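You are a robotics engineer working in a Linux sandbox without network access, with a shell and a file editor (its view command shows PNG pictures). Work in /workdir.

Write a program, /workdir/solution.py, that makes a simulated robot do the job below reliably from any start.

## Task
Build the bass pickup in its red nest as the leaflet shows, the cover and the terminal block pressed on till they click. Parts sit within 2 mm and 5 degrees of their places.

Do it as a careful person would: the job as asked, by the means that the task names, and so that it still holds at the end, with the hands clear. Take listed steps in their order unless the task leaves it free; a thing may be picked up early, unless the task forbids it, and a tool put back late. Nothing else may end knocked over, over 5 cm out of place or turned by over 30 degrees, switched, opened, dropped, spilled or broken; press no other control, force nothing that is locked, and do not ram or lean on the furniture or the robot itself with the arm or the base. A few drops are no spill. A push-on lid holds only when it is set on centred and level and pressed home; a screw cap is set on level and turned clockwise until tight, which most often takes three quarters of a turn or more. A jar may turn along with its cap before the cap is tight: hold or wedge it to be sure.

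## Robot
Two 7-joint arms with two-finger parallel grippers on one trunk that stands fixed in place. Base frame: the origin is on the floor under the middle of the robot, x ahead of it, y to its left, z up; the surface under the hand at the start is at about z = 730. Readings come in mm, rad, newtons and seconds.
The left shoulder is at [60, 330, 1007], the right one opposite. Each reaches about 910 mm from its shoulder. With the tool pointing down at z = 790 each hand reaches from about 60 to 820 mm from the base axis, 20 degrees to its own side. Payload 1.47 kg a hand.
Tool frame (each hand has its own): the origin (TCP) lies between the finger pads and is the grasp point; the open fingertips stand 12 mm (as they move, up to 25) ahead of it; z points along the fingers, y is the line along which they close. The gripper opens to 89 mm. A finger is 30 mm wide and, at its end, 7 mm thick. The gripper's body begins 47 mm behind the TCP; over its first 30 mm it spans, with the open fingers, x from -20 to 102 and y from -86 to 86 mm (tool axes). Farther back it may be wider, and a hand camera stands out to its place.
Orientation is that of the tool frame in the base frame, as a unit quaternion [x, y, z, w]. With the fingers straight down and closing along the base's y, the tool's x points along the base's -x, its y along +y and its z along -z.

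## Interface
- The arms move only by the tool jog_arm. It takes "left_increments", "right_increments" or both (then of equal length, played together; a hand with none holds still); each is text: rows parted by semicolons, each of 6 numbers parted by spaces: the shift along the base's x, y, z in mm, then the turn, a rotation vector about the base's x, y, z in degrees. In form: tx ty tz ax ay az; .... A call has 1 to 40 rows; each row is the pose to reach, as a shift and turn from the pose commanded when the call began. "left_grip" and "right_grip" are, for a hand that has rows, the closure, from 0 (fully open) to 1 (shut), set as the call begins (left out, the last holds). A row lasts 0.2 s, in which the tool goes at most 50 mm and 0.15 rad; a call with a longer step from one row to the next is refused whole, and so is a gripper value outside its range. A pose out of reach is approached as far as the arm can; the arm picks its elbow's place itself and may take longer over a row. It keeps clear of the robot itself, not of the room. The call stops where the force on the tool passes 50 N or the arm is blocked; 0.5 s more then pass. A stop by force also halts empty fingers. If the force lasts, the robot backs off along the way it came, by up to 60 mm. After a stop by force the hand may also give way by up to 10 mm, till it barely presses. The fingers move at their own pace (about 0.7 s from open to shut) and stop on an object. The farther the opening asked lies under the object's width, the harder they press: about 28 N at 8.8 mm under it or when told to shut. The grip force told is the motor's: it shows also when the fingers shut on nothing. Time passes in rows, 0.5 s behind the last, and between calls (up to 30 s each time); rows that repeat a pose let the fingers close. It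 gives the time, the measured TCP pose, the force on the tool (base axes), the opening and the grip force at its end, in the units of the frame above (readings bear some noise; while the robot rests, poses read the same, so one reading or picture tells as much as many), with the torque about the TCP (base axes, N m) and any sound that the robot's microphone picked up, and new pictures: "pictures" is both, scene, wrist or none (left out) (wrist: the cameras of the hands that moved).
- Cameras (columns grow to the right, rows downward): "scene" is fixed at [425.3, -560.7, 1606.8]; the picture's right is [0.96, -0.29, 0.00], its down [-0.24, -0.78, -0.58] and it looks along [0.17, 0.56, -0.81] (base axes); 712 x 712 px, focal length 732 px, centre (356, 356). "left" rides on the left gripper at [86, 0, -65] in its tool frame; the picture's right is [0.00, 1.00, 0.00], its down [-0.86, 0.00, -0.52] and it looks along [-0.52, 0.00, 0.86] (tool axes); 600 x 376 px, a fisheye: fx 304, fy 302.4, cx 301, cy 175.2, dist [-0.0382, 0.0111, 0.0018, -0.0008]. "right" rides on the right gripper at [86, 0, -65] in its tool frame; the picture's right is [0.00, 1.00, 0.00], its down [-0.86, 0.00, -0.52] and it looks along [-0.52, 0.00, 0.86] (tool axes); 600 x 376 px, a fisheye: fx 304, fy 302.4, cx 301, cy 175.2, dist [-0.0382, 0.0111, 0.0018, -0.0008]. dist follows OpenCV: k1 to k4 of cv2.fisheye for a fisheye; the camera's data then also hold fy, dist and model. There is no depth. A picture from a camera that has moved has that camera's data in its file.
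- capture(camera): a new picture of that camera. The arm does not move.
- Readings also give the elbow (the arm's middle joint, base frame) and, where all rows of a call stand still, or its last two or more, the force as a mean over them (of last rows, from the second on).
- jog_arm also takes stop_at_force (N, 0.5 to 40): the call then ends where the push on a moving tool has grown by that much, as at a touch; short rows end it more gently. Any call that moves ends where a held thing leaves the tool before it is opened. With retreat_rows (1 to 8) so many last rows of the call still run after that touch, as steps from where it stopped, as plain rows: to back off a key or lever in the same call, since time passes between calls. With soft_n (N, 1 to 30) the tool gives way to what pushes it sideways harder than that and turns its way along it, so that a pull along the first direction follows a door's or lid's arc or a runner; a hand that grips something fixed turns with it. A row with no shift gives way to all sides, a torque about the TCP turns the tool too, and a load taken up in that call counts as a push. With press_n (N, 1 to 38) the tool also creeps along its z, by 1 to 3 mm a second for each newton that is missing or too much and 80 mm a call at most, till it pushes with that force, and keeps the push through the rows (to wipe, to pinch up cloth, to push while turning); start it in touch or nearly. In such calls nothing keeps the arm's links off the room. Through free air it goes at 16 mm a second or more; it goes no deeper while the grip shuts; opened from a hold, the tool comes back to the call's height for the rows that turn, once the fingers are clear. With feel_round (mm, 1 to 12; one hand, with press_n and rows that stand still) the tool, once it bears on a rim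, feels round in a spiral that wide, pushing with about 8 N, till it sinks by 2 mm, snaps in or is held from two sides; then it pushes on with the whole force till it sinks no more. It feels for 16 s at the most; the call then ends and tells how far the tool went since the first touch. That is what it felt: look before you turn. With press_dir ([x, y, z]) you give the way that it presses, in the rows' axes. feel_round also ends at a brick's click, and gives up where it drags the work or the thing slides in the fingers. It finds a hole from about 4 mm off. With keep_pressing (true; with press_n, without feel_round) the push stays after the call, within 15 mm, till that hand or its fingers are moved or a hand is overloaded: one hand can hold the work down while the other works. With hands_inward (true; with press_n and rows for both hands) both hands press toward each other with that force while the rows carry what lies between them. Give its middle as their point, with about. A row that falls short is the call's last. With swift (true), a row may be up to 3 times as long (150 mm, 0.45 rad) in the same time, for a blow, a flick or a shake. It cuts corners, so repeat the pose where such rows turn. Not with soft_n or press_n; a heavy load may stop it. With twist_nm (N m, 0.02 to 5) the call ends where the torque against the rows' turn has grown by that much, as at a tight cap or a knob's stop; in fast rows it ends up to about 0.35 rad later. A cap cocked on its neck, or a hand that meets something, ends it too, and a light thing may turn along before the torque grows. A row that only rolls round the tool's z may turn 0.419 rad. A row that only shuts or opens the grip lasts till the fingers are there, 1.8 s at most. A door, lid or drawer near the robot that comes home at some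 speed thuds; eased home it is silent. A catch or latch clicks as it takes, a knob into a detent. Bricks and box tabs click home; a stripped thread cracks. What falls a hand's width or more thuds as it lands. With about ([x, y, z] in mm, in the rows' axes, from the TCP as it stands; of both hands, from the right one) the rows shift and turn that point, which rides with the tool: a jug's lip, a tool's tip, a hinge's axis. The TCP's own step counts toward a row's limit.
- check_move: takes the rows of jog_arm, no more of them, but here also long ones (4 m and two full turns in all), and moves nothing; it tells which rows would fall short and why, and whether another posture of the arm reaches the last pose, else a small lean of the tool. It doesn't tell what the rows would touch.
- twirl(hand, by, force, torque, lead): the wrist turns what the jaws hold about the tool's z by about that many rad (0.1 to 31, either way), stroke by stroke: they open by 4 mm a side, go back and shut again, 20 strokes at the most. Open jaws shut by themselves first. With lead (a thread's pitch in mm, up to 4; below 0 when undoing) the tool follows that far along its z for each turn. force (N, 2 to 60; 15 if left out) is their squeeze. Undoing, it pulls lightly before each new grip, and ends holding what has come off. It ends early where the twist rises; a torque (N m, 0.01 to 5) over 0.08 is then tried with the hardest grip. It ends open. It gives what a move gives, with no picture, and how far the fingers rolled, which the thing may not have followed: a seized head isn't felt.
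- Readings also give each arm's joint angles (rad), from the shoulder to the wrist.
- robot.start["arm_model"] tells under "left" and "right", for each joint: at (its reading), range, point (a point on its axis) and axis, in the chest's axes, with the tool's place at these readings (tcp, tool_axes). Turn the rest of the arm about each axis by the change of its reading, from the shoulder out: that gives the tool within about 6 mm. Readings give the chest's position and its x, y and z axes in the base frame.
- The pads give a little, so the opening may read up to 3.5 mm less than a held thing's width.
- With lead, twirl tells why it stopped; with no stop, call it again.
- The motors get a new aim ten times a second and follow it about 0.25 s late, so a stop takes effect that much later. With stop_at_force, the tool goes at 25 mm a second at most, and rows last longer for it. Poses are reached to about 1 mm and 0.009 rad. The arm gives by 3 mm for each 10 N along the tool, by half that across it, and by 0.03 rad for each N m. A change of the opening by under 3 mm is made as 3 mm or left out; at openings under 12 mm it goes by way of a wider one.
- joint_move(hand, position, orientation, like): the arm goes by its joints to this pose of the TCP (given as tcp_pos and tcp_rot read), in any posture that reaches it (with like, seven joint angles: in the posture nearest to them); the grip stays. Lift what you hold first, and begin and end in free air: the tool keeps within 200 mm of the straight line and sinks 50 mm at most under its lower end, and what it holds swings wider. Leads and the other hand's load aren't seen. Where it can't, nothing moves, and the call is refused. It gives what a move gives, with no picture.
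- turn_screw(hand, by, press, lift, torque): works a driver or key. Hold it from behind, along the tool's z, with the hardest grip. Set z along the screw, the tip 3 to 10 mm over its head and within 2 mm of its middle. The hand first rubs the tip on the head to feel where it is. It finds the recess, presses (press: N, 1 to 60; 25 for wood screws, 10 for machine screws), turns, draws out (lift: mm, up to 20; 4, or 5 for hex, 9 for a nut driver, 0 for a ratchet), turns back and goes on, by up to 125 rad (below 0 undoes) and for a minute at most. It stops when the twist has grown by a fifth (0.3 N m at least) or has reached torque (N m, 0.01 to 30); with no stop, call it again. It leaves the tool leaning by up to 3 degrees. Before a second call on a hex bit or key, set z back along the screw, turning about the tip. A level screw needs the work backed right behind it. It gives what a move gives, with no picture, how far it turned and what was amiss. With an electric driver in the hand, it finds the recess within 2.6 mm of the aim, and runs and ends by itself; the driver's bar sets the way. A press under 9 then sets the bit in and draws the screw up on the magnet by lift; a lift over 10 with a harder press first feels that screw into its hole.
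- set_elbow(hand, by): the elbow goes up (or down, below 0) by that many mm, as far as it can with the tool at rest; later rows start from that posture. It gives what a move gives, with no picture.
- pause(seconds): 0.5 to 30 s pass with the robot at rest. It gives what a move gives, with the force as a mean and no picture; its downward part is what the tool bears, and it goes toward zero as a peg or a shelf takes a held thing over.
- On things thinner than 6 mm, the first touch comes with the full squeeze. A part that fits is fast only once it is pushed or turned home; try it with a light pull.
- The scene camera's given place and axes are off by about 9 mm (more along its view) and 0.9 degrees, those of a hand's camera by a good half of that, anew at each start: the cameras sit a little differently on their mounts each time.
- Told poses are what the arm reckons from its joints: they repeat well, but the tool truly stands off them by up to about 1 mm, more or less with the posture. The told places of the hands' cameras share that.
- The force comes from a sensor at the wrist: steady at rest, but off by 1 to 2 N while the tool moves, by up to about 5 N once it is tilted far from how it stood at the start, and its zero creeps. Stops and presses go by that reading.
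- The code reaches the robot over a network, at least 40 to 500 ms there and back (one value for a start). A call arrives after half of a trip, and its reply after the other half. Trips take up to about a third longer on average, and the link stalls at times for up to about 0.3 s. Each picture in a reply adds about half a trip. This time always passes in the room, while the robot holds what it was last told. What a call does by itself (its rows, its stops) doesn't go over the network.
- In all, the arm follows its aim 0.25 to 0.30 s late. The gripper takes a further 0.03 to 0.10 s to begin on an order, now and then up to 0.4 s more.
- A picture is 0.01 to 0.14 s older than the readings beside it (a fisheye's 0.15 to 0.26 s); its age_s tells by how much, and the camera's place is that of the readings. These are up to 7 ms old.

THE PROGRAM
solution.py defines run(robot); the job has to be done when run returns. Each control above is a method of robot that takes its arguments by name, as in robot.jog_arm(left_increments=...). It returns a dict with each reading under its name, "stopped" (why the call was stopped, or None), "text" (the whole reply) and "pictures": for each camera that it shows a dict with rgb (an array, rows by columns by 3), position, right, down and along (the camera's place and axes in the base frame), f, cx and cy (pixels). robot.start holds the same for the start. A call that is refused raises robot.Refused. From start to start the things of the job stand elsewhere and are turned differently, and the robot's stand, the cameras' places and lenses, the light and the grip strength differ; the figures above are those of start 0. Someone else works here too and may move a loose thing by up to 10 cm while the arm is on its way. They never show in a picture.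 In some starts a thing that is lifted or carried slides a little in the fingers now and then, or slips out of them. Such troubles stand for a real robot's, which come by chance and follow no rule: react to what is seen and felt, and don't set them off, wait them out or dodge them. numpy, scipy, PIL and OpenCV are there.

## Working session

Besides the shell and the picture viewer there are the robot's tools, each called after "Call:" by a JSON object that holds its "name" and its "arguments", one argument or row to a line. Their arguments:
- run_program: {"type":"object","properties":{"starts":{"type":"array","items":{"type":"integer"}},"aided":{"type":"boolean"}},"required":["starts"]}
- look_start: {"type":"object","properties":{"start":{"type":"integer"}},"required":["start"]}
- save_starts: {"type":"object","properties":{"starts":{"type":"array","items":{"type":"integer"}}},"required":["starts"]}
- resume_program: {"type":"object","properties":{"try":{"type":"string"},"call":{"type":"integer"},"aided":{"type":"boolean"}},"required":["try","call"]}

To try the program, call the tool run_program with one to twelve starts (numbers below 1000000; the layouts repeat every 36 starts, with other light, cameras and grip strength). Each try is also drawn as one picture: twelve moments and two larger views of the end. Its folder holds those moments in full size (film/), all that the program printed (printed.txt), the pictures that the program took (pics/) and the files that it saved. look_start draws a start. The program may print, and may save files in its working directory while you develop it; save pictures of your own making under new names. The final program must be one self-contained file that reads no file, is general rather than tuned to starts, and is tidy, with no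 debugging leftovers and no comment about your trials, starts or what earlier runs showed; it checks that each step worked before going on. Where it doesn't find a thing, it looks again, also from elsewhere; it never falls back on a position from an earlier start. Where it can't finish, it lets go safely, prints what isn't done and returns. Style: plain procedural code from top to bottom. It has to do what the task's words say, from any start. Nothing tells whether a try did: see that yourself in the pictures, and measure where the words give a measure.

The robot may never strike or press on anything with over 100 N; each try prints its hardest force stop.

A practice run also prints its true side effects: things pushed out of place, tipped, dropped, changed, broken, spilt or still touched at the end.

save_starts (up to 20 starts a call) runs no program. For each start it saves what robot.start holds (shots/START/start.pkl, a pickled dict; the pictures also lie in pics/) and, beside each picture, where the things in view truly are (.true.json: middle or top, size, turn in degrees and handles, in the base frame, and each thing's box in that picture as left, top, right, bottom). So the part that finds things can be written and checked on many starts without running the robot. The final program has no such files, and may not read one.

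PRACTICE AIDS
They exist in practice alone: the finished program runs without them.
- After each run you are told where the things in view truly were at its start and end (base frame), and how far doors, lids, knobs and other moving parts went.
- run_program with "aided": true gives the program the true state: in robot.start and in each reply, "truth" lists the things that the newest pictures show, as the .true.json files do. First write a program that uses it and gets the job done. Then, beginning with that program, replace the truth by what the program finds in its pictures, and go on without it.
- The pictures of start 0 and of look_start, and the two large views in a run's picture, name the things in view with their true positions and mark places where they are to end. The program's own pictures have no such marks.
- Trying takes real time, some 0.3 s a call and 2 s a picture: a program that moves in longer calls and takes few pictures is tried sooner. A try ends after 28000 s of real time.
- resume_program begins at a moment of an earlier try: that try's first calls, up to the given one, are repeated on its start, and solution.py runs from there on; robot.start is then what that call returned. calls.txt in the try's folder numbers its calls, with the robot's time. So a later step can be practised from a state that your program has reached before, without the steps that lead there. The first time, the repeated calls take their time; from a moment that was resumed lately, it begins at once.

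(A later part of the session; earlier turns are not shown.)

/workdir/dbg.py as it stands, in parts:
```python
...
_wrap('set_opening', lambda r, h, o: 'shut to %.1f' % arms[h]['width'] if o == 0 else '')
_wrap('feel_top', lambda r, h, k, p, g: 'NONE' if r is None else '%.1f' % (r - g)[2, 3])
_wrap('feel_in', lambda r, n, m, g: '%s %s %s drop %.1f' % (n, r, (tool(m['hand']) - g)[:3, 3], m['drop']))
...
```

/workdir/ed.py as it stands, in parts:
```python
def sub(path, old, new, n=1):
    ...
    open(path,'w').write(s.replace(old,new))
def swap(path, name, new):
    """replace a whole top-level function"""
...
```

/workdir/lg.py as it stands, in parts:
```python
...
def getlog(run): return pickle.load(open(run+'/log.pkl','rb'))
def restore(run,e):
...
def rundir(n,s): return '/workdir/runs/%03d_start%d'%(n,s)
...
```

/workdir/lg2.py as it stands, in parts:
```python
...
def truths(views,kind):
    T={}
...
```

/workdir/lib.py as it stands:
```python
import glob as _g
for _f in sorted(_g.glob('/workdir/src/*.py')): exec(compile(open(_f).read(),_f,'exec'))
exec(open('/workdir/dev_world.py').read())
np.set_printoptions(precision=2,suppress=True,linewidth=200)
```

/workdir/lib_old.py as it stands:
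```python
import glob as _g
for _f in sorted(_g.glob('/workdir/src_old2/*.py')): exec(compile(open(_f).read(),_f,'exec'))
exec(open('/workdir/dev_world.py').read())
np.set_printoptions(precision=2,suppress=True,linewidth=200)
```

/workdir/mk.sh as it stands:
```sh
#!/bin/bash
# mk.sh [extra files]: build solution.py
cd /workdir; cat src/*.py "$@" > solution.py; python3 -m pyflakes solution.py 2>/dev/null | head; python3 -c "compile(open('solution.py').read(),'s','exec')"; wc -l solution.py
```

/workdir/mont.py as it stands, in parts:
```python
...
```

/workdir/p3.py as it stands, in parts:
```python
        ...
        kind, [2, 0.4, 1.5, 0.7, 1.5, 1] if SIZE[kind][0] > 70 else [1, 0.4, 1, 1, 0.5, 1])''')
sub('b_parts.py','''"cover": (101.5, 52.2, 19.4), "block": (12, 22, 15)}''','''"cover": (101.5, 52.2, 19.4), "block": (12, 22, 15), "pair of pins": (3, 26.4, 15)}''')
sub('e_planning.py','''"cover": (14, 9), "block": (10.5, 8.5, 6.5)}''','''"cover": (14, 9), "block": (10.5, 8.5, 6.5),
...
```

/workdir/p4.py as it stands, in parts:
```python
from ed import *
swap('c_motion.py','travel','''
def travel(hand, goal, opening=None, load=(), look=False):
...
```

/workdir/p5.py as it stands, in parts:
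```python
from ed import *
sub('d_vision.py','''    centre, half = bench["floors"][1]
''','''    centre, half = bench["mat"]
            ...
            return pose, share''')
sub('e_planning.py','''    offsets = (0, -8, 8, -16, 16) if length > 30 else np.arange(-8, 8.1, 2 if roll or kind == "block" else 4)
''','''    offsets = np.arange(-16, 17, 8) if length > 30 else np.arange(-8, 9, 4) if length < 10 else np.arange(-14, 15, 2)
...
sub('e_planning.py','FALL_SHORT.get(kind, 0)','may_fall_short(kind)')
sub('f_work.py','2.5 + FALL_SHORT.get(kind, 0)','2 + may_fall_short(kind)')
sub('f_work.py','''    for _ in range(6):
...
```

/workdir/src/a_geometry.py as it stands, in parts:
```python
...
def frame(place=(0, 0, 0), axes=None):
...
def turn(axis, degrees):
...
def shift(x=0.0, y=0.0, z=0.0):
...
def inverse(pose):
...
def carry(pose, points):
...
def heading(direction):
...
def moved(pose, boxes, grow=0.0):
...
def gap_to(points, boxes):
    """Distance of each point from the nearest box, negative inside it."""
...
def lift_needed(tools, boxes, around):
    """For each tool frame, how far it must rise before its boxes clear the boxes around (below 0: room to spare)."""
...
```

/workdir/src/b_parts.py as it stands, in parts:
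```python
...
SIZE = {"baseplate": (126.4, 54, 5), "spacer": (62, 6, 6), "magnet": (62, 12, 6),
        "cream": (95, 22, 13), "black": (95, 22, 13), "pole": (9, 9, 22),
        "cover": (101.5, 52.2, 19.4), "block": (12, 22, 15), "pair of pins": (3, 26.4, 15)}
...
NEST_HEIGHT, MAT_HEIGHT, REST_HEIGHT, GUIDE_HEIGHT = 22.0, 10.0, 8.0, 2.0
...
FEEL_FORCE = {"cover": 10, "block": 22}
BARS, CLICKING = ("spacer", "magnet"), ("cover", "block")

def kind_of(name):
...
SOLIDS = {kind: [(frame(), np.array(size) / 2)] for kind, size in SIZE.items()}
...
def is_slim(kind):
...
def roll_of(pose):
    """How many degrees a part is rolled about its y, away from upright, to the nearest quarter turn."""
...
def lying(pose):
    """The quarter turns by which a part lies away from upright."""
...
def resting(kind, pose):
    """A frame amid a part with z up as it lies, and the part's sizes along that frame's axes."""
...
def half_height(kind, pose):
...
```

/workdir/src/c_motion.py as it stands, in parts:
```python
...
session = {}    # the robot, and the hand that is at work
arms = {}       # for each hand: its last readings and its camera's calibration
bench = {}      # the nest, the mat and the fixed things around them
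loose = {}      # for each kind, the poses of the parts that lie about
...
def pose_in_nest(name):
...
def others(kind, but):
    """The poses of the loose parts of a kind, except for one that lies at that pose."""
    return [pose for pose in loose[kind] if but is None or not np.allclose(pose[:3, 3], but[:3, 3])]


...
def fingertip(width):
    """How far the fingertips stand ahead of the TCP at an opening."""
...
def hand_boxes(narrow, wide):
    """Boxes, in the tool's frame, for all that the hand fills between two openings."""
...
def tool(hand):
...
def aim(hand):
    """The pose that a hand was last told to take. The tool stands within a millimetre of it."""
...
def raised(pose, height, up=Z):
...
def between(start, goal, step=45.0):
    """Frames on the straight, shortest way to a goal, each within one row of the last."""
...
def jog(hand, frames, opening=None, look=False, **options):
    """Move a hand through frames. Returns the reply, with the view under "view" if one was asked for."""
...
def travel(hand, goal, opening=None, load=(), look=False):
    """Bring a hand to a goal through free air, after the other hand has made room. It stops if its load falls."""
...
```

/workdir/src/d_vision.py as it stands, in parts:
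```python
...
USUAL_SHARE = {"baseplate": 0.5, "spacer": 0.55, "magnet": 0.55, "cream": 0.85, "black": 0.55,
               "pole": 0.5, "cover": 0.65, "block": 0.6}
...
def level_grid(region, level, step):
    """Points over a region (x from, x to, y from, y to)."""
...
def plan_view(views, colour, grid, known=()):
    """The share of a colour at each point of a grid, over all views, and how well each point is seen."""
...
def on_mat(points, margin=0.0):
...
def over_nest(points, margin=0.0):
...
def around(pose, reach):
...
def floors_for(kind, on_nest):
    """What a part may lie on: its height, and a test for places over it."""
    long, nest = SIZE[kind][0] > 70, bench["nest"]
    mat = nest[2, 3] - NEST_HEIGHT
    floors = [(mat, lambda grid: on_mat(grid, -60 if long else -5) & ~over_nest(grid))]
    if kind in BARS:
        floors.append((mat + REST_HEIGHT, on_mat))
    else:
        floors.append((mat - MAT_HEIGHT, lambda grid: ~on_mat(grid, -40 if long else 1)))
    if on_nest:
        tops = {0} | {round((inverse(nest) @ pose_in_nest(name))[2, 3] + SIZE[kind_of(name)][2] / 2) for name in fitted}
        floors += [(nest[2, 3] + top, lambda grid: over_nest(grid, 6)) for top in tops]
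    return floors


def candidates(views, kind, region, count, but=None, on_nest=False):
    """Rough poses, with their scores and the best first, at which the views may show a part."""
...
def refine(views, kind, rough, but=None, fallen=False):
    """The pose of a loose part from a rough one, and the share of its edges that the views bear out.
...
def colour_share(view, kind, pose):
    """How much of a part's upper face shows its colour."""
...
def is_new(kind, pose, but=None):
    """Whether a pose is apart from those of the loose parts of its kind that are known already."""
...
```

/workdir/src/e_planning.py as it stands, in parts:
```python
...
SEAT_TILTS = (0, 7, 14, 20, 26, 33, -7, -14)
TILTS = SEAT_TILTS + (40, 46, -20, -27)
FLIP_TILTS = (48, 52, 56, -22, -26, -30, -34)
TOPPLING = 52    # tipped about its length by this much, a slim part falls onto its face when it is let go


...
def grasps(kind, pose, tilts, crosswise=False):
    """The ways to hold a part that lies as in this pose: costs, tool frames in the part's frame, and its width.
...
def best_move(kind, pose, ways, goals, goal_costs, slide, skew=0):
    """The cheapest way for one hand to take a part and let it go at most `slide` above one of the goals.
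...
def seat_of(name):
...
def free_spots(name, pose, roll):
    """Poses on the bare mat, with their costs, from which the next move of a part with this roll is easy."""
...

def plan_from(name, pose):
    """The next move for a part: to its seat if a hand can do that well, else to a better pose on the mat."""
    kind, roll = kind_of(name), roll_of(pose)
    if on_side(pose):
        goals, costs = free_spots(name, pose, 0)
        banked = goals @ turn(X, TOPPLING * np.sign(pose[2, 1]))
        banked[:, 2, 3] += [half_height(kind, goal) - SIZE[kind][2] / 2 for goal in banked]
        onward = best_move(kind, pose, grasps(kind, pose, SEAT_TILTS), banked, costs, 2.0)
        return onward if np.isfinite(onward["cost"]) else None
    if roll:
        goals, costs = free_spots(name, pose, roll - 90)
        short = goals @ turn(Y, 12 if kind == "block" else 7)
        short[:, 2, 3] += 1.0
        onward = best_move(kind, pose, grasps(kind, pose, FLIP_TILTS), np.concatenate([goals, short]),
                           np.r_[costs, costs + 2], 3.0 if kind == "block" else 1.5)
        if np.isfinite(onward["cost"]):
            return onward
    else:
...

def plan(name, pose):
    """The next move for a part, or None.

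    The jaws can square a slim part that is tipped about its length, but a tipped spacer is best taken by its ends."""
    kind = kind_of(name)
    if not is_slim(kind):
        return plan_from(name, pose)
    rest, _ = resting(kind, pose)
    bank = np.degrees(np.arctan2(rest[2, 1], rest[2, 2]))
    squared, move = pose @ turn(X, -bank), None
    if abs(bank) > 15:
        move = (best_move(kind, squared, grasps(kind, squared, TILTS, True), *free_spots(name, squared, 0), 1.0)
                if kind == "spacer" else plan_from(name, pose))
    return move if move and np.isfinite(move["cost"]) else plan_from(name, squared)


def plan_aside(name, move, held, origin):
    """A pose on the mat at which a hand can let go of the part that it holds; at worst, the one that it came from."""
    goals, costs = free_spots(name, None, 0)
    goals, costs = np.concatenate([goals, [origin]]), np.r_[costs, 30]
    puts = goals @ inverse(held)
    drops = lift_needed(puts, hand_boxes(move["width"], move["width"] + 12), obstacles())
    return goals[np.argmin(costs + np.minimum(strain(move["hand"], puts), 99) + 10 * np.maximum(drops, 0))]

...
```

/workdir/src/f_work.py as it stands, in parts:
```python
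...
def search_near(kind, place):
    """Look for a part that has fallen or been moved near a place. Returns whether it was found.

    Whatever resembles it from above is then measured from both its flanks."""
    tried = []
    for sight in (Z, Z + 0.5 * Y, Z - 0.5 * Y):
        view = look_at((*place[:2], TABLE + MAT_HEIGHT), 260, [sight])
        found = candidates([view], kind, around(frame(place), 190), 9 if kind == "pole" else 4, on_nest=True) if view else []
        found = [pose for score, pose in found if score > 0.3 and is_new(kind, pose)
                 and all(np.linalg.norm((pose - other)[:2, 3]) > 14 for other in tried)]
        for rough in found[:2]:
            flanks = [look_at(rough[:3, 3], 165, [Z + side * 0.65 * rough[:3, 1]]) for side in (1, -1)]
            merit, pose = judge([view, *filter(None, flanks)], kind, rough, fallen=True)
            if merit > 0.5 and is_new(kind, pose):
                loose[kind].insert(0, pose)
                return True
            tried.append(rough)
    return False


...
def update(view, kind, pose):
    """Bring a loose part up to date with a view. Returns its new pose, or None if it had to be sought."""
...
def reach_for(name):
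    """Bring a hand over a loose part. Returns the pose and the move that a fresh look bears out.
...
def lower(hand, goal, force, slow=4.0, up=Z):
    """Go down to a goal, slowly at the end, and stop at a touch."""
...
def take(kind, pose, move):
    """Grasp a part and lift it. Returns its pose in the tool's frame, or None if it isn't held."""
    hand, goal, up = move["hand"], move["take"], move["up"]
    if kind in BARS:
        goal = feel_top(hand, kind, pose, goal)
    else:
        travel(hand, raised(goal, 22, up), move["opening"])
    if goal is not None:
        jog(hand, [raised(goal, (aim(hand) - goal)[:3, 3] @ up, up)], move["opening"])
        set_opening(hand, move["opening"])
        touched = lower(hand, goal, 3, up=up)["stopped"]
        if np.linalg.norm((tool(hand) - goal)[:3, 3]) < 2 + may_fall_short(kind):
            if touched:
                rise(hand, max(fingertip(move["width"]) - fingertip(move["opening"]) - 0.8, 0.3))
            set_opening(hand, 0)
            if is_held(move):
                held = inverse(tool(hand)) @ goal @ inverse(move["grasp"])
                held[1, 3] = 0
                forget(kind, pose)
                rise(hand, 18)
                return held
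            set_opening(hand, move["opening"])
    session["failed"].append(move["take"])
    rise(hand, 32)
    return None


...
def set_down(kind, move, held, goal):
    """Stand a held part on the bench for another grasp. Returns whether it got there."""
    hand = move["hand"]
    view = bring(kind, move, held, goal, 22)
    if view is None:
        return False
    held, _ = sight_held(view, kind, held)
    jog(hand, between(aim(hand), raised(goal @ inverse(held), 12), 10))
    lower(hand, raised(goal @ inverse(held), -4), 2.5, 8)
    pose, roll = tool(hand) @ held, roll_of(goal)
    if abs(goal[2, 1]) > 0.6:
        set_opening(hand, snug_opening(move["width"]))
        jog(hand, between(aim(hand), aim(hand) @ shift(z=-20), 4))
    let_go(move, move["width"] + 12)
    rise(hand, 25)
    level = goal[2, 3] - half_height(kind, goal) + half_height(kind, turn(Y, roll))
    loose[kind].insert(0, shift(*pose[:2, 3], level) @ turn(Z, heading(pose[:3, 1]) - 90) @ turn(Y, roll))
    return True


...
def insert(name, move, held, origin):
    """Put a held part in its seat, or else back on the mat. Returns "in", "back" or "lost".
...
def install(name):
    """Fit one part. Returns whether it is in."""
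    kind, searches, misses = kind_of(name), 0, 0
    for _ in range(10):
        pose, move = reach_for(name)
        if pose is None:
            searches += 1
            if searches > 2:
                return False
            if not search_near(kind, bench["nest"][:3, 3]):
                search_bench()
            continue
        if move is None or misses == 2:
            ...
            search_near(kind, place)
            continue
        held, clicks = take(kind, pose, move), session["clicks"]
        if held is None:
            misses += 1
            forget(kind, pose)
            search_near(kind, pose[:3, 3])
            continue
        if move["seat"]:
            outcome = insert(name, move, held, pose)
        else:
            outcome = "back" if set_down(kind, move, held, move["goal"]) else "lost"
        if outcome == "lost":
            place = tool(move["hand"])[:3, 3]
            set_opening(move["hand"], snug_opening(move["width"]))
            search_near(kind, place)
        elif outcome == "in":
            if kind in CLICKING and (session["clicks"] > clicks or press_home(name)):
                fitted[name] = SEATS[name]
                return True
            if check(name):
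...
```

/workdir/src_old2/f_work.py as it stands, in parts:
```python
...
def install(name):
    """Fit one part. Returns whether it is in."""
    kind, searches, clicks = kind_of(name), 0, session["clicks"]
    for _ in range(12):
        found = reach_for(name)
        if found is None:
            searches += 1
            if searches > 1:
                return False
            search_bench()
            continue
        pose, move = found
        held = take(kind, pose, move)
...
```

View /workdir/v/a.png

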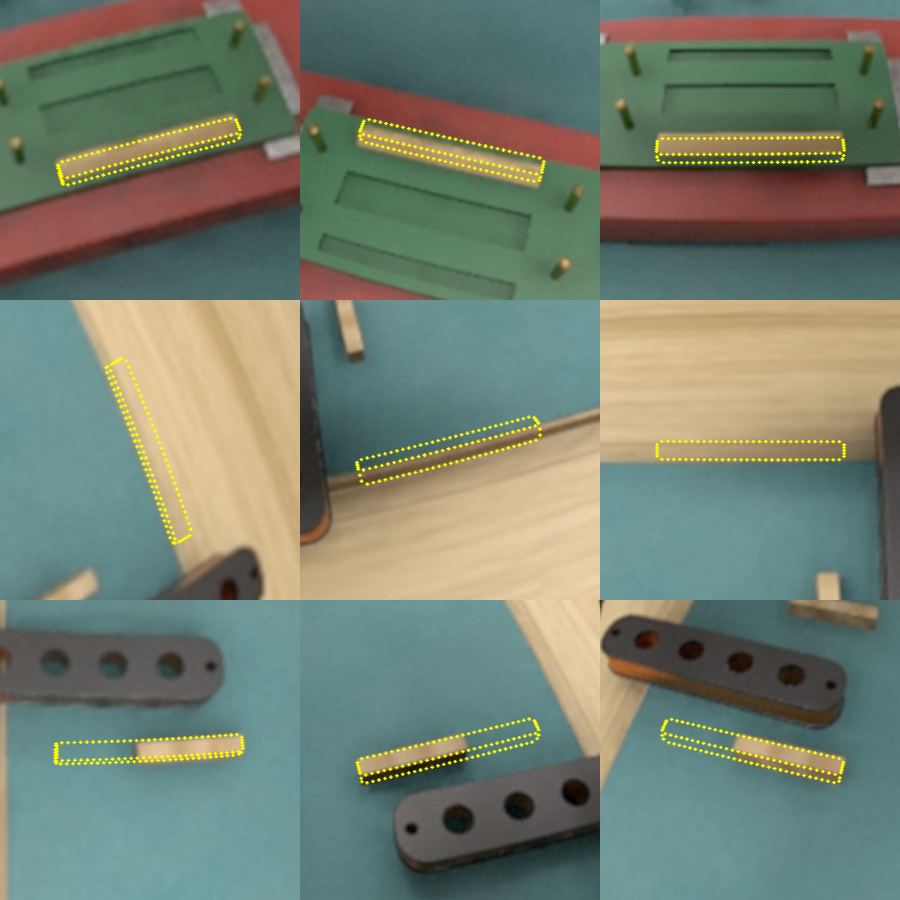

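```bash
cd /workdir; cat > t59.py <<'E'
exec(open('/workdir/lg2.py').read())
d=rundir(21,230); ims=[]
for e in getlog(d):
    if e['fn']=='candidates' and 75<e['call']<92:
        a=e['state'][4]
        print(e['call'],a[1],np.round(a[2]),[(round(s,2),p[:3,3].round().astype(int).tolist()) for s,p in e['result']], [ (t['centre'],t['tilt']) for t in truths(a[0],'spacer')])
E
python3 t59.py; grep -n "c7[0-9] \|c8[0-9] " runs/021_start230/log.txt | cut -c1-220
```

```text
81 spacer [ 483.  863. -107.  273.] [(0.64, [487, 238, 751]), (0.63, [535, 256, 743]), (0.62, [486, 61, 751]), (0.61, [550, 253, 751])] [([673.0, 83.0, 769.0], 51), ([657.0, 365.0, 751.0], 0)]
84 spacer [347. 607. 103. 363.] [(0.57, [476, 332, 743])] [([673.0, 83.0, 769.0], 51), ([657.0, 365.0, 751.0], 0)]
85 spacer [286. 666. 142. 522.] [(0.65, [475, 235, 743]), (0.6, [541, 255, 743]), (0.59, [537, 324, 743]), (0.47, [475, 331, 743])] [([673.0, 83.0, 769.0], 51), ([657.0, 365.0, 751.0], 0)]
90 pole [568. 748. 275. 455.] [(0.2, [569, 319, 751]), (0.19, [622, 365, 751]), (0.16, [623, 335, 751]), (0.1, [614, 386, 745]), (0.0, [649, 340, 751]), (0.0, [649, 371, 751])] [([673.0, 83.0, 769.0], 51), ([657.0, 365.0, 751.0], 0)]
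53: 196.9 c70 judge spacer [674.68  82.65 768.02  -0.58  -0.22  90.05] 1.19
54: 196.9 c70 search_near spacer True [674.68  82.65 768.02  -0.58  -0.22  90.05]
55: 201.3 c71 examine spacer #71 [672.91  82.97 768.01] d[-1.77  0.32 -0.02] lean 1
56: 205.6 c73 lower touch left [ 0.2  -0.05 11.69] F [-0.8  0.4  1.7]
57: 206.6 c74 feel_top 1.7
58: 210.4 c77 lower free left [ 0.3  -0.27 -0.79] F [-0.1  0.3  0.3]
59: 211.6 c78 set_opening shut to 0.0
60: 214.6 c80 take spacer left tilt -0 cost 0.8 drop 0.0 open 16 seat True w 16.0 FAILED
61: 231.7 c83 judge spacer [477.   232.74 741.92  23.68  24.84  87.07] 0.92
62: 231.7 c83 search_near spacer True [477.   232.74 741.92  23.68  24.84  87.07]
63: 236.1 c84 examine spacer #84 [476.38 332.33 743.19] d[-0.62 99.59  1.27] lean 0
64: 248.6 c87 judge spacer [462.16 235.09 737.47  17.37  17.59  88.6 ] 0.49
65: 257.2 c89 judge spacer [526.5  255.59 743.19   0.     0.    -0.38] 0.67
66: 257.2 c89 search_near spacer True [526.5  255.59 743.19   0.     0.    -0.38]
67: 257.2 c89 plan spacer 1 NONE at [526.5  255.59 743.19   0.     0.    -0.38]
```

```bash
cd /workdir; cat > t60.py <<'E'
exec(open('/workdir/lg2.py').read())
def so(views,pose):
    strips = carry(pose, [[(x, y, 3) for x in range(-27, 28, 3)] for y in (0, -9, 9)])
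    share, seen = plan_view(views, "wood", strips)
    return np.mean((share[0] < 0.4) & (seen[0] > 0.02)), share[1:].mean(1).max()
out=[]
for d in sorted(glob.glob('/workdir/runs/01[6-9]_*')+glob.glob('/workdir/runs/02*')):
    if not os.path.exists(d+'/log.pkl'): continue
    for e in getlog(d):
        if e['fn'] in('judge','examine') and e['state'][4][1]=='spacer':
            P=e['result'][1] if e['fn']=='judge' else e['result']
            if P is None: continue
            V,k,rough=restore(d,e)[:3]; V=V if isinstance(V,list) else [V]
            T=truths(V,'spacer'); err=min([np.linalg.norm(P[:3,3]-t['centre']) for t in T]+[999]) if V[0]['truth'] else -1
            out.append((d[-12:],e['call'],e['fn'][0],round(err),*np.round(so(V,P),2)))
good=[o for o in out if o[3]<6]
print(len(good),'good; worst gaps',sorted(good,key=lambda o:-o[4])[:4],'worst flanks',sorted(good,key=lambda o:-o[5])[:4])
for o in out:
    if o[3]>=6: print(*o)
E
cat src/[a-f]*.py > lib.py; python3 t60.py | sed 's/np.float[0-9]*//g'; head -c 300 lib.py | head -3; grep -n "lib" mk.sh lg.py dv.py
```

```text
from itertools import product

import cv2
dv.py:1:exec(open('/workdir/lib.py').read())
dv.py:20:        N[h],S[h]=calibrate(h,V,n0)Traceback (most recent call last):
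  File "/workdir/t60.py", line 14, in <module>
    T=truths(V,'spacer'); err=min([np.linalg.norm(P[:3,3]-t['centre']) for t in T]+[999]) if V[0]['truth'] else -1
  File "<string>", line 13, in truths
NameError: name 'truth_kind' is not defined
```

```bash
cd /workdir; grep -ln "def truth_kind" *.py runs/*/*.py 2>/dev/null | head; grep -h -A6 "def truth_kind" *.py | head -20; sed -n 60,100p dv.py; wc -l lib_old.py tr.py; cat tr.py | head -30
```

```text
dev_world.py
runs/008_start17/solution.py
runs/008_start2/solution.py
runs/009_start104/solution.py
runs/009_start107/solution.py
runs/009_start39/solution.py
runs/009_start43/solution.py
runs/009_start47/solution.py
runs/009_start49/solution.py
runs/009_start57/solution.py
def truth_kind(t):
    for w,k in (('baseplate','baseplate'),('magnet','magnet'),('spacer','spacer'),('black','black'),('cream','cream'),('pole','pole'),('cover','cover'),('block','block')):
        if w in t['name']: return k
def truth_pose(t):
    k=truth_kind(t); c=np.array(t['centre'],float); yaw=t['yaw']
    if k=='baseplate': return shift(c[0],c[1],max(c[2]-7.5,742.2))@turn(Z,yaw)
    if k=='pole' and t['tilt']>45: return shift(c[0],c[1],734.2)@turn(Y,90)
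  4 lib_old.py
  8 tr.py
 12 total
import json,glob,pickle
def truth(s):
    T={}
    for c in ('scene','left','right'):
        for t in json.load(open(f'/workdir/shots/{s}/pics/000_{c}.true.json'))['things']:
            k=(t['name'],tuple(t['centre']))
            T[k]=t
    return list(T.values())
```

```bash
cd /workdir; cat lib_old.py; cat > lib.py <<'E'
import glob as _g
exec(''.join(open(f).read() for f in sorted(_g.glob('/workdir/src/*.py'))))
np.set_printoptions(precision=2, suppress=True, linewidth=200)
def truth_kind(t):
    for w,k in (('baseplate','baseplate'),('magnet','magnet'),('spacer','spacer'),('black','black'),('cream','cream'),('pole','pole'),('cover','cover'),('block','block')):
        if w in t['name']: return k
E
sed -n '/^def truth_pose/,/^def [a-s]/p' dev_world.py | head -14; python3 t60.py | sed 's/np.float[0-9]*//g'
```

```text
import glob as _g
for _f in sorted(_g.glob('/workdir/src_old2/*.py')): exec(compile(open(_f).read(),_f,'exec'))
exec(open('/workdir/dev_world.py').read())
np.set_printoptions(precision=2,suppress=True,linewidth=200)
def truth_pose(t):
    k=truth_kind(t); c=np.array(t['centre'],float); yaw=t['yaw']
    if k=='baseplate': return shift(c[0],c[1],max(c[2]-7.5,742.2))@turn(Z,yaw)
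    if k=='pole' and t['tilt']>45: return shift(c[0],c[1],734.2)@turn(Y,90)
    if k=='block':
        r=t['tilt']; return shift(c[0],c[1],t['foot_top_z'][0]-.3+(6 if r==90 else 7.5))@turn(Z,yaw+180)@turn(Y,r)
    if t['tilt']>1: return shift(c[0],c[1],max(c[2],739.7+SIZE[k][2]/2))@turn(Z,yaw)
    return shift(c[0],c[1],t['foot_top_z'][0]-.3+SIZE[k][2]/2)@turn(Z,yaw)
132 good; worst gaps [('020_start233', 94, 'e', 1, (0.05), (0.0)), ('020_start233', 114, 'e', 1, (0.05), (0.0)), ('016_start153', 31, 'e', 1, (0.0), (0.0)), ('016_start153', 44, 'e', 1, (0.0), (0.0))] worst flanks [('021_start233', 61, 'e', 1, (0.0), (1.0)), ('021_start230', 50, 'e', 1, (0.0), (0.99)), ('021_start230', 63, 'e', 3, (0.0), (0.99)), ('021_start243', 68, 'e', 2, (0.0), (0.99))]
018_start216 139 e 12 0.05 0.0
018_start217 55 e 11 0.26 0.02
018_start219 56 e 142 0.32 0.0
018_start219 66 e 15 0.05 0.01
018_start219 69 e 16 0.05 0.04
018_start219 99 e 12 0.16 0.0
018_start222 55 e 13 0.11 0.7
018_start222 82 e 9 0.0 0.0
018_start222 91 e 10 0.0 0.1
018_start222 98 e 202 0.0 0.99
018_start222 102 e 172 0.0 1.0
020_start230 29 e 8 0.0 0.0
020_start233 121 j 7 0.05 0.33
020_start237 67 e 7 0.0 0.91
021_start230 83 j 224 0.0 0.98
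021_start230 84 e 184 0.0 0.99
021_start230 87 j 235 0.0 0.99
021_start230 89 j 170 0.42 0.0
021_start243 158 j 7 0.11 0.56
021_start243 159 e 12 0.11 0.84
```

```bash
cd /workdir; rm -rf src_old5; cp -r src src_old5; cat > e4.py <<'E'
from ed import *
# ghosts
sub('d_vision.py','''    floors = [(mat, lambda grid: on_mat(grid, -60 if long else -5) & ~over_nest(grid))]
    if kind in BARS:
        floors.append((mat + REST_HEIGHT, on_mat))
''','''    margin = -60 if long else 10 if kind == "spacer" else -5
    floors = [(mat, lambda grid: on_mat(grid, margin) & ~over_nest(grid))]
    if kind in BARS:
        floors.append((mat + REST_HEIGHT, lambda grid: on_mat(grid, 20)))
''')
swap('d_vision.py','judge','''
def is_spacer(views, pose):
    """Whether what views show at a pose is a spacer, and not a short rest or the table's wood beside the mat."""
    share, seen = plan_view(views, "wood", carry(pose, level_grid((-27, 28, 0, 1), 3, 1.0)))
    return np.mean((share < 0.4) & (seen > 0.02)) < 0.25 and on_mat(pose[:3, 3], 3)


def judge(views, kind, rough, but=None, fallen=False):
    """How well views bear out a part near a rough pose (about 1 if they do), and its refined pose."""
    pose, share = refine(views, kind, rough, but, fallen)
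    if kind == "spacer" and not is_spacer(views, pose):
        return 0.0, pose
    return share * min(max(colour_share(view, kind, pose) for view in views) / 0.4, 1) / USUAL_SHARE[kind], pose
''')
sub('f_work.py','''        found = candidates([view], kind, around(frame(place), 190), 9 if kind == "pole" else 4, on_nest=True) if view else []
        found = [pose for score, pose in found if score > 0.3 and is_new(kind, pose)
''','''        found = candidates([view], kind, around(frame(place), 190), 9, on_nest=True) if view else []
        found.sort(key=lambda item: np.linalg.norm(item[1][:2, 3] - place[:2]) / 500 - item[0])
        found = [pose for score, pose in found if score > 0.3 and is_new(kind, pose)
''')
# on-side spacer, bars on the nest
sub('e_planning.py','''TOPPLING = 52    # tipped about its length by this much, a slim part falls onto its face when it is let go
''','''# Tipped about its length by this much, a slim part falls onto its face when it is let go.
TOPPLING = {"spacer": 34, "magnet": 52, "cream": 52, "black": 52}
''')
sub('e_planning.py','''def plan_from(name, pose):''','''def plan_righting(name, pose):
    """A move that topples a slim part from its side onto its face, or else brings it where there is room for that."""
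    kind, by_ends = kind_of(name), kind_of(name) == "spacer"
    spots, costs = free_spots(name, pose, 0)
    for bank, ways in ((TOPPLING[kind], grasps(kind, pose, SEAT_TILTS, by_ends)), (90, grasps(kind, pose, TILTS))):
        tipped = turn(X, bank * np.sign(pose[2, 1]))
        goals = raised(spots @ tipped, half_height(kind, tipped) - SIZE[kind][2] / 2)
        move = best_move(kind, pose, ways, goals, costs, 2.0)
        if np.isfinite(move["cost"]):
            return move
    return None


def plan_from(name, pose):''')
sub('e_planning.py','''        goals, costs = free_spots(name, pose, 0)
        banked = goals @ turn(X, TOPPLING * np.sign(pose[2, 1]))
        banked[:, 2, 3] += [half_height(kind, goal) - SIZE[kind][2] / 2 for goal in banked]
        onward = best_move(kind, pose, grasps(kind, pose, SEAT_TILTS), banked, costs, 2.0)
        return onward if np.isfinite(onward["cost"]) else None
''','''        return plan_righting(name, pose)
''')
swap('e_planning.py','plan','''
def plan(name, pose):
    """The next move for a part, or None.

    The jaws square a slim part that is tipped about its length. A bar on the nest, which may be wedged
    in a pocket, is best taken by its ends."""
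    kind = kind_of(name)
    if not is_slim(kind):
        return plan_from(name, pose)
    rest, _ = resting(kind, pose)
    bank = np.degrees(np.arctan2(rest[2, 1], rest[2, 2]))
    squared = pose @ turn(X, -bank)
    if kind in BARS and over_nest(pose[:3, 3]):
        if gap_to(pose[None, :3, 3], moved(pose_in_nest("baseplate"), SOLIDS["baseplate"][:1]))[0] < 2.5:
            squared[2, 3] = max(squared[2, 3], seat_of(name)[2, 3] + 1)
        goals, costs = free_spots(name, pose, 0)
        lie = lying(squared)
        goals = raised(goals @ lie, half_height(kind, lie) - SIZE[kind][2] / 2)
        move = best_move(kind, squared, grasps(kind, squared, TILTS, True), goals, costs, 1.0)
        if move["cost"] < 9:
            return move
    return (abs(bank) > 15 and kind != "spacer" and plan_from(name, pose)) or plan_from(name, squared)
''')
sub('b_parts.py','''BARS, CLICKING =''','''SPACER_WIDTH = 6.05    # a spacer is higher than wide: in jaws that read more than this, it lies on its side
BARS, CLICKING =''')
sub('c_motion.py','''if but is None or not np.allclose(pose[:3, 3], but[:3, 3])]''','''if but is None or not np.allclose(pose[:2, 3], but[:2, 3])]''')
swap('f_work.py','feel_top','''
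def feel_top(kind, move):
    """Touch a bar's top with a fingertip. Returns the grasp, mended for the height felt, or None if nothing is there."""
    hand, probe = move["hand"], move["take"] @ shift(y=3.8)
    bar = moved(move["take"] @ inverse(move["grasp"]), SOLIDS[kind])
    top = raised(probe, lift_needed(probe[None], hand_boxes(0, 0), bar)[0])
    travel(hand, raised(top, 18), 0)
    touched = lower(hand, raised(top, -10), 1.5, 21)["stopped"]
    mended = raised(move["take"], (tool(hand) - top)[2, 3])
    jog(hand, between(aim(hand), raised(aim(hand), 6), 3))
    return mended if touched else None
''')
sub('f_work.py','goal = feel_top(hand, kind, pose, goal)','goal = feel_top(kind, move)')
sub('dbg.py'.join(['/workdir/','']),"lambda r, h, k, p, g: 'NONE' if r is None else '%.1f' % (r - g)[2, 3])","lambda r, k, m: 'NONE' if r is None else '%.1f' % (r - m['take'])[2, 3])")
sub('f_work.py','''    pose, roll = tool(hand) @ held, roll_of(goal)
''','''    lie = lying(goal)
    rest = tool(hand) @ held @ inverse(lie)
''')
sub('f_work.py','''    level = goal[2, 3] - half_height(kind, goal) + half_height(kind, turn(Y, roll))
    loose[kind].insert(0, shift(*pose[:2, 3], level) @ turn(Z, heading(pose[:3, 1]) - 90) @ turn(Y, roll))
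''','''    level = goal[2, 3] - half_height(kind, goal) + half_height(kind, lie)
    loose[kind].insert(0, shift(*rest[:2, 3], level) @ turn(Z, heading(rest[:3, 1]) - 90) @ lie)
''')
sub('f_work.py','''        if move["seat"]:
            outcome = insert(name, move, held, pose)
        else:
            outcome = "back" if set_down(kind, move, held, move["goal"]) else "lost"
''','''        if kind == "spacer" and move["seat"] and arms[move["hand"]]["width"] > SPACER_WIDTH:
            move = {**move, "seat": False, "goal": plan_aside(name, move, held, pose) @ turn(X, 90)}
            held = held @ turn(X, 90)
        if move["seat"]:
            outcome = insert(name, move, held, pose)
        else:
            outcome = "back" if set_down(kind, move, held, move["goal"]) else "lost"
''')
sub('f_work.py','''    for _ in range(10):
        pose, move = reach_for(name)''','''    for _ in range(12):
        pose, move = reach_for(name)''')
E
python3 e4.py && cat > t61.py <<'E'
exec(open('/workdir/lg2.py').read())
for s in (230,243,233,237):
    d=rundir(21,s); L=getlog(d); bare=[e for e in L if e['fn']=='map_parts'][0]['bare'].astype(np.float32); n=0
    for e in L:
        if e['fn']=='plan' and e['state'][4][0][:3] in('spa','mag'):
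            name,P=restore(d,e); bench['bare']=bare; session.update(failed=[],hand=e['hand'])
            if over_nest(P[:3,3]): tests=[('nest',P)]
            elif n<2: n+=1; tests=[('side',P@turn(X,90))]
            else: continue
            for tag,Q in tests:
                t=time.time(); m=plan(name,Q)
                print(s,e['call'],name,tag,Q[:3,3].round(),'None' if not m else '%s w%.0f cost %.1f tilt %.0f -> %.0f goalbank %.0f drop %.1f'%(m['hand'],m['width'],m['cost'],np.degrees(np.arcsin(m['take'][2,0])),np.degrees(np.arcsin((m['goal']@m['grasp'])[2,0])),np.degrees(np.arcsin(np.clip(m['goal'][2,1],-1,1))),m['drop']),'%.1fs'%(time.time()-t))
E
python3 t61.py | awk '!s[$1 $3 $4 $5 $6 $7 $8]++' | head -50
```

```text
230 29 spacer 1 side [617. 366. 751.] left w62 cost 2.6 tilt -0 -> 56 goalbank 34 drop 0.0 0.1s
230 30 spacer 1 side [618. 365. 751.] left w62 cost 2.6 tilt -0 -> 56 goalbank 34 drop 0.0 0.1s
230 49 spacer 1 nest [672.  83. 769.] left w62 cost 2.7 tilt -0 -> -0 goalbank 0 drop 0.0 0.1s
230 50 spacer 1 nest [671.  84. 768.] left w6 cost 0.8 tilt 4 -> -0 goalbank 0 drop 0.0 0.2s
230 62 spacer 1 nest [673.  83. 767.] left w62 cost 2.3 tilt -0 -> -0 goalbank 0 drop 0.0 0.1s
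230 63 spacer 1 nest [672.  83. 766.] left w62 cost 2.5 tilt -0 -> -0 goalbank 0 drop 0.0 0.1s
230 70 spacer 1 nest [675.  83. 768.] left w62 cost 2.3 tilt -0 -> -0 goalbank 0 drop 0.0 0.1s
230 71 spacer 1 nest [673.  83. 768.] left w62 cost 2.8 tilt -0 -> -0 goalbank 0 drop 0.0 0.1s
243 29 spacer 1 side [617. 266. 750.] left w62 cost 2.3 tilt -0 -> 56 goalbank 34 drop 0.0 0.2s
243 30 spacer 1 side [617. 267. 750.] left w62 cost 2.3 tilt -0 -> 56 goalbank 34 drop 0.0 0.2s
243 49 spacer 1 nest [673. -17. 768.] left w62 cost 3.0 tilt 7 -> 7 goalbank 0 drop 0.0 0.1s
243 50 spacer 1 nest [673. -16. 767.] right w62 cost 3.7 tilt -0 -> -0 goalbank 0 drop 0.0 0.1s
243 63 spacer 1 nest [674. -17. 771.] right w62 cost 1.9 tilt -0 -> -0 goalbank 0 drop 0.0 0.1s
243 67 spacer 1 nest [675. -17. 770.] right w62 cost 1.8 tilt -0 -> -0 goalbank 0 drop 0.0 0.1s
243 68 spacer 1 nest [673. -17. 770.] right w62 cost 2.5 tilt -0 -> -0 goalbank 0 drop 0.0 0.1s
243 107 spacer 1 nest [668. -17. 769.] right w62 cost 3.3 tilt -0 -> -0 goalbank 0 drop 0.0 0.1s
243 108 spacer 1 nest [669. -17. 769.] right w6 cost 0.3 tilt 0 -> -0 goalbank 0 drop 0.0 0.3s
243 154 spacer 1 nest [673. -17. 767.] right w62 cost 2.4 tilt -0 -> -0 goalbank 0 drop 0.0 0.1s
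243 158 spacer 1 nest [673. -23. 773.] right w62 cost 1.7 tilt -0 -> -0 goalbank 0 drop 0.0 0.1s
243 159 spacer 1 nest [678. -25. 775.] right w62 cost 1.5 tilt -0 -> -0 goalbank 0 drop 0.0 0.1s
243 163 spacer 1 nest [675. -18. 773.] right w62 cost 1.9 tilt -0 -> -0 goalbank 0 drop 0.0 0.1s
243 164 spacer 1 nest [675. -18. 772.] right w62 cost 1.9 tilt -0 -> -0 goalbank 0 drop 0.0 0.1s
243 199 spacer 1 nest [671. -14. 769.] right w62 cost 2.6 tilt -0 -> -0 goalbank 0 drop 0.0 0.1s
243 200 spacer 1 nest [672. -14. 769.] right w62 cost 2.5 tilt -0 -> -0 goalbank 0 drop 0.0 0.1s
233 29 spacer 1 side [667. 365. 751.] left w62 cost 3.1 tilt -0 -> 56 goalbank 34 drop 0.0 0.1s
233 30 spacer 1 side [668. 365. 751.] left w62 cost 3.1 tilt -0 -> 56 goalbank 34 drop 0.0 0.1s
233 52 spacer 1 nest [722.  83. 768.] left w62 cost 4.9 tilt 7 -> 7 goalbank 0 drop 0.0 0.1s
233 53 spacer 1 nest [721.  83. 767.] left w62 cost 5.0 tilt 7 -> 7 goalbank 0 drop 0.0 0.1s
233 60 spacer 1 nest [701.  83. 769.] left w62 cost 4.6 tilt -0 -> -0 goalbank 0 drop 0.0 0.1s
233 61 spacer 1 nest [701.  84. 769.] left w6 cost 1.7 tilt 0 -> -0 goalbank 0 drop 0.0 0.2s
233 98 spacer 2 nest [682.  82. 766.] left w62 cost 3.1 tilt -0 -> -0 goalbank 0 drop 0.0 0.1s
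233 99 spacer 2 nest [684.  83. 768.] left w62 cost 3.3 tilt -0 -> -0 goalbank 0 drop 0.0 0.1s
233 116 spacer 2 nest [667.  91. 764.] left w62 cost 2.7 tilt -0 -> -0 goalbank 0 drop 0.0 0.1s
233 117 spacer 2 nest [667.  90. 764.] left w62 cost 2.7 tilt -0 -> -0 goalbank 0 drop 0.0 0.1s
233 169 magnet nest [704.  83. 769.] left w62 cost 4.3 tilt -0 -> -0 goalbank 0 drop 0.0 0.2s
233 183 magnet nest [704.  84. 769.] left w12 cost 2.4 tilt 0 -> -0 goalbank 0 drop 0.0 1.5s
233 195 magnet nest [701.  83. 768.] left w62 cost 4.1 tilt -0 -> -0 goalbank 0 drop 0.0 0.2s
233 196 magnet nest [702.  83. 769.] left w62 cost 4.9 tilt 7 -> 7 goalbank 0 drop 0.0 0.2s
233 203 magnet nest [702.  83. 768.] left w62 cost 6.6 tilt -7 -> -7 goalbank 0 drop 0.0 0.2s
237 29 spacer 1 side [614. 264. 749.] left w62 cost 2.4 tilt -0 -> 56 goalbank 34 drop 0.0 0.2s
237 30 spacer 1 side [616. 266. 749.] left w62 cost 2.4 tilt -0 -> 56 goalbank 34 drop 0.0 0.2s
237 52 spacer 1 nest [671. -16. 767.] right w6 cost 1.4 tilt -2 -> -0 goalbank 0 drop 0.0 0.2s
237 54 spacer 1 nest [671. -17. 767.] right w62 cost 5.1 tilt -0 -> -0 goalbank 0 drop 0.0 0.2s
237 92 spacer 2 nest [631. -16. 769.] left w62 cost 2.0 tilt -0 -> -0 goalbank 0 drop 0.0 0.1s
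```

```bash
cd /workdir; cat > e4.py <<'E'
from ed import *
swap('e_planning.py','plan','''
def plan_by_ends(name, pose):
    """A move that lifts a bar off the nest by its ends, which works even when it is wedged in a pocket; or None."""
    kind, lie = kind_of(name), lying(pose)
    if abs(pose[2, 0]) < 0.12:
        pose = frame(pose[:3, 3]) @ turn(Z, heading(pose[:3, 0])) @ lie
    if gap_to(pose[None, :3, 3], moved(pose_in_nest("baseplate"), SOLIDS["baseplate"][:1]))[0] < 2.5:
        pose = raised(pose, max(seat_of(name)[2, 3] + 1 - pose[2, 3], 0))
    spots, costs = free_spots(name, pose, 0)
    move = best_move(kind, pose, grasps(kind, pose, TILTS, True), laid(kind, spots, lie), costs, 1.0)
    return move if move["cost"] < 9 else None


def plan(name, pose):
    """The next move for a part, or None. The jaws can square a slim part that is tipped about its length."""
    kind = kind_of(name)
    if not is_slim(kind):
        return plan_from(name, pose)
    rest, _ = resting(kind, pose)
    bank = np.degrees(np.arctan2(rest[2, 1], rest[2, 2]))
    squared = pose @ turn(X, -bank)
    move = plan_by_ends(name, squared) if kind in BARS and over_nest(pose[:3, 3]) else None
    if move is None and abs(bank) > 15 and kind != "spacer":
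        move = plan_from(name, pose)
    return move or plan_from(name, squared)
''')
sub('e_planning.py','''        tipped = turn(X, bank * np.sign(pose[2, 1]))
        goals = raised(spots @ tipped, half_height(kind, tipped) - SIZE[kind][2] / 2)
        move = best_move(kind, pose, ways, goals, costs, 2.0)
''','''        move = best_move(kind, pose, ways, laid(kind, spots, turn(X, bank * np.sign(pose[2, 1]))), costs, 2.0)
''')
sub('e_planning.py','''def plan_righting(name, pose):''','''def laid(kind, spots, tipped):
    """The poses that a part has when it is tipped at these spots, where it would stand upright."""
    return raised(spots @ tipped, half_height(kind, tipped) - SIZE[kind][2] / 2)


def plan_righting(name, pose):''')
E
python3 e4.py; python3 t61.py | awk '!s[$1 $3 $4 $5 $6 $7 $8]++' | grep -v "w62"; ./mk.sh dbg.py miss.py
```

```text
243 108 spacer 1 nest [669. -17. 769.] right w6 cost 0.3 tilt 0 -> -0 goalbank 0 drop 0.0 0.2s
233 61 spacer 1 nest [701.  84. 769.] left w6 cost 1.7 tilt 0 -> -0 goalbank 0 drop 0.0 0.2s
233 183 magnet nest [704.  84. 769.] left w12 cost 2.4 tilt 0 -> -0 goalbank 0 drop 0.0 1.4s
2030 solution.py
```

Call:
{"name": "run_program", "arguments": {
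  "starts": [230,243],
  "aided": true
}}

```text
start 230: the program ran to its end; ended at 484 s after 223 calls; force stops 0; side effects: none; picture: runs/022_start230/film.png
truly, at the start (base frame, mm): pickup baseplate middle [489.0, 156.0, 750.0], turned -123.0 degrees; bar magnet middle [627.0, 265.0, 751.0], turned -90.0 degrees; maple spacer middle [617.0, 365.0, 751.0], turned -90.0 degrees; maple spacer middle [657.0, 365.0, 751.0], turned -90.0 degrees; black coil bobbin middle [505.0, 284.0, 746.0], turned -4.0 degrees; cream coil bobbin middle [809.0, 403.0, 746.0], turned 6.0 degrees; pole piece middle [721.0, -302.0, 751.0], turned -88.0 degrees; pole piece middle [577.0, 50.0, 751.0], turned 128.0 degrees; pole piece middle [694.0, -300.0, 751.0], turned -40.0 degrees; pole piece middle [519.0, 33.0, 751.0], turned -15.0 degrees; pole piece middle [694.0, 183.0, 751.0], turned -90.0 degrees; pole piece middle [483.0, -20.0, 751.0], turned -144.0 degrees; pole piece middle [572.0, 82.0, 751.0], turned -30.0 degrees; pole piece middle [521.0, -259.0, 751.0], turned -54.0 degrees; pickup cover middle [602.0, -298.0, 750.0], turned -130.0 degrees; terminal block middle [745.0, -80.0, 746.0], turned -33.0 degrees
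truly, at the end (base frame, mm): pickup baseplate middle [652.0, 73.0, 772.0], turned -90.0 degrees; bar magnet middle [652.0, 83.0, 768.0], turned 90.0 degrees; maple spacer middle [632.0, 83.0, 769.0], turned 90.0 degrees; maple spacer middle [672.0, 83.0, 768.0], turned 90.0 degrees; black coil bobbin middle [505.0, 284.0, 746.0], turned -4.0 degrees; cream coil bobbin middle [809.0, 403.0, 746.0], turned 6.0 degrees; pole piece middle [721.0, -302.0, 751.0], turned -88.0 degrees; pole piece middle [577.0, 50.0, 751.0], turned 128.0 degrees; pole piece middle [694.0, -300.0, 751.0], turned -40.0 degrees; pole piece middle [519.0, 33.0, 751.0], turned -15.0 degrees; pole piece middle [694.0, 183.0, 751.0], turned -90.0 degrees; pole piece middle [483.0, -20.0, 751.0], turned -144.0 degrees; pole piece middle [572.0, 82.0, 751.0], turned -30.0 degrees; pole piece middle [521.0, -259.0, 751.0], turned -54.0 degrees; pickup cover middle [602.0, -298.0, 750.0], turned -130.0 degrees; terminal block middle [745.0, -80.0, 746.0], turned -33.0 degrees
Had to stop: test ends
Not done: cream bobbin, black bobbin, pole 1, pole 2, pole 3, pole 4, pole 5, pole 6, pole 7, pole 8, cover, block

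start 243: the program ran to its end; ended at 775 s after 290 calls; force stops 0; side effects: none; picture: runs/022_start243/film.png
truly, at the start (base frame, mm): pickup baseplate middle [516.0, 195.0, 757.0], turned 58.0 degrees; bar magnet middle [627.0, 165.0, 751.0], turned -90.0 degrees; maple spacer middle [617.0, 265.0, 751.0], turned -90.0 degrees; maple spacer middle [657.0, 265.0, 751.0], turned -90.0 degrees; black coil bobbin middle [692.0, 359.0, 746.0], turned -97.0 degrees; cream coil bobbin middle [823.0, 290.0, 746.0], turned 173.0 degrees; pole piece middle [576.0, -210.0, 751.0], turned -124.0 degrees; pole piece middle [650.0, -162.0, 751.0], turned -107.0 degrees; pole piece middle [445.0, -182.0, 741.0], turned 112.0 degrees; pole piece middle [456.0, -106.0, 741.0], turned 141.0 degrees; pole piece middle [485.0, -214.0, 751.0], turned -62.0 degrees; pole piece middle [458.0, -211.0, 741.0], turned 134.0 degrees; pole piece middle [494.0, -52.0, 751.0], turned 96.0 degrees; pole piece middle [581.0, -137.0, 751.0], turned -104.0 degrees; pickup cover middle [637.0, -411.0, 750.0], turned -21.0 degrees; terminal block middle [517.0, -119.0, 746.0], turned -128.0 degrees
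truly, at the end (base frame, mm): pickup baseplate middle [652.0, -27.0, 772.0], turned -90.0 degrees; bar magnet middle [627.0, 165.0, 751.0], turned -90.0 degrees; maple spacer middle [643.0, 236.0, 743.0], turned -91.0 degrees; maple spacer middle [672.0, -17.0, 768.0], turned 90.0 degrees; black coil bobbin middle [692.0, 359.0, 746.0], turned -97.0 degrees; cream coil bobbin middle [823.0, 290.0, 746.0], turned 173.0 degrees; pole piece middle [576.0, -210.0, 751.0], turned -124.0 degrees; pole piece middle [650.0, -162.0, 751.0], turned -107.0 degrees; pole piece middle [445.0, -182.0, 741.0], turned 112.0 degrees; pole piece middle [456.0, -106.0, 741.0], turned 141.0 degrees; pole piece middle [485.0, -214.0, 751.0], turned -62.0 degrees; pole piece middle [458.0, -211.0, 741.0], turned 134.0 degrees; pole piece middle [494.0, -52.0, 751.0], turned 96.0 degrees; pole piece middle [581.0, -137.0, 751.0], turned -104.0 degrees; pickup cover middle [637.0, -411.0, 750.0], turned -21.0 degrees; terminal block middle [517.0, -119.0, 746.0], turned -128.0 degrees
Not done: spacer 2, magnet, cream bobbin, black bobbin, pole 1, pole 2, pole 3, pole 4, pole 5, pole 6, pole 7, pole 8, cover, block
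```

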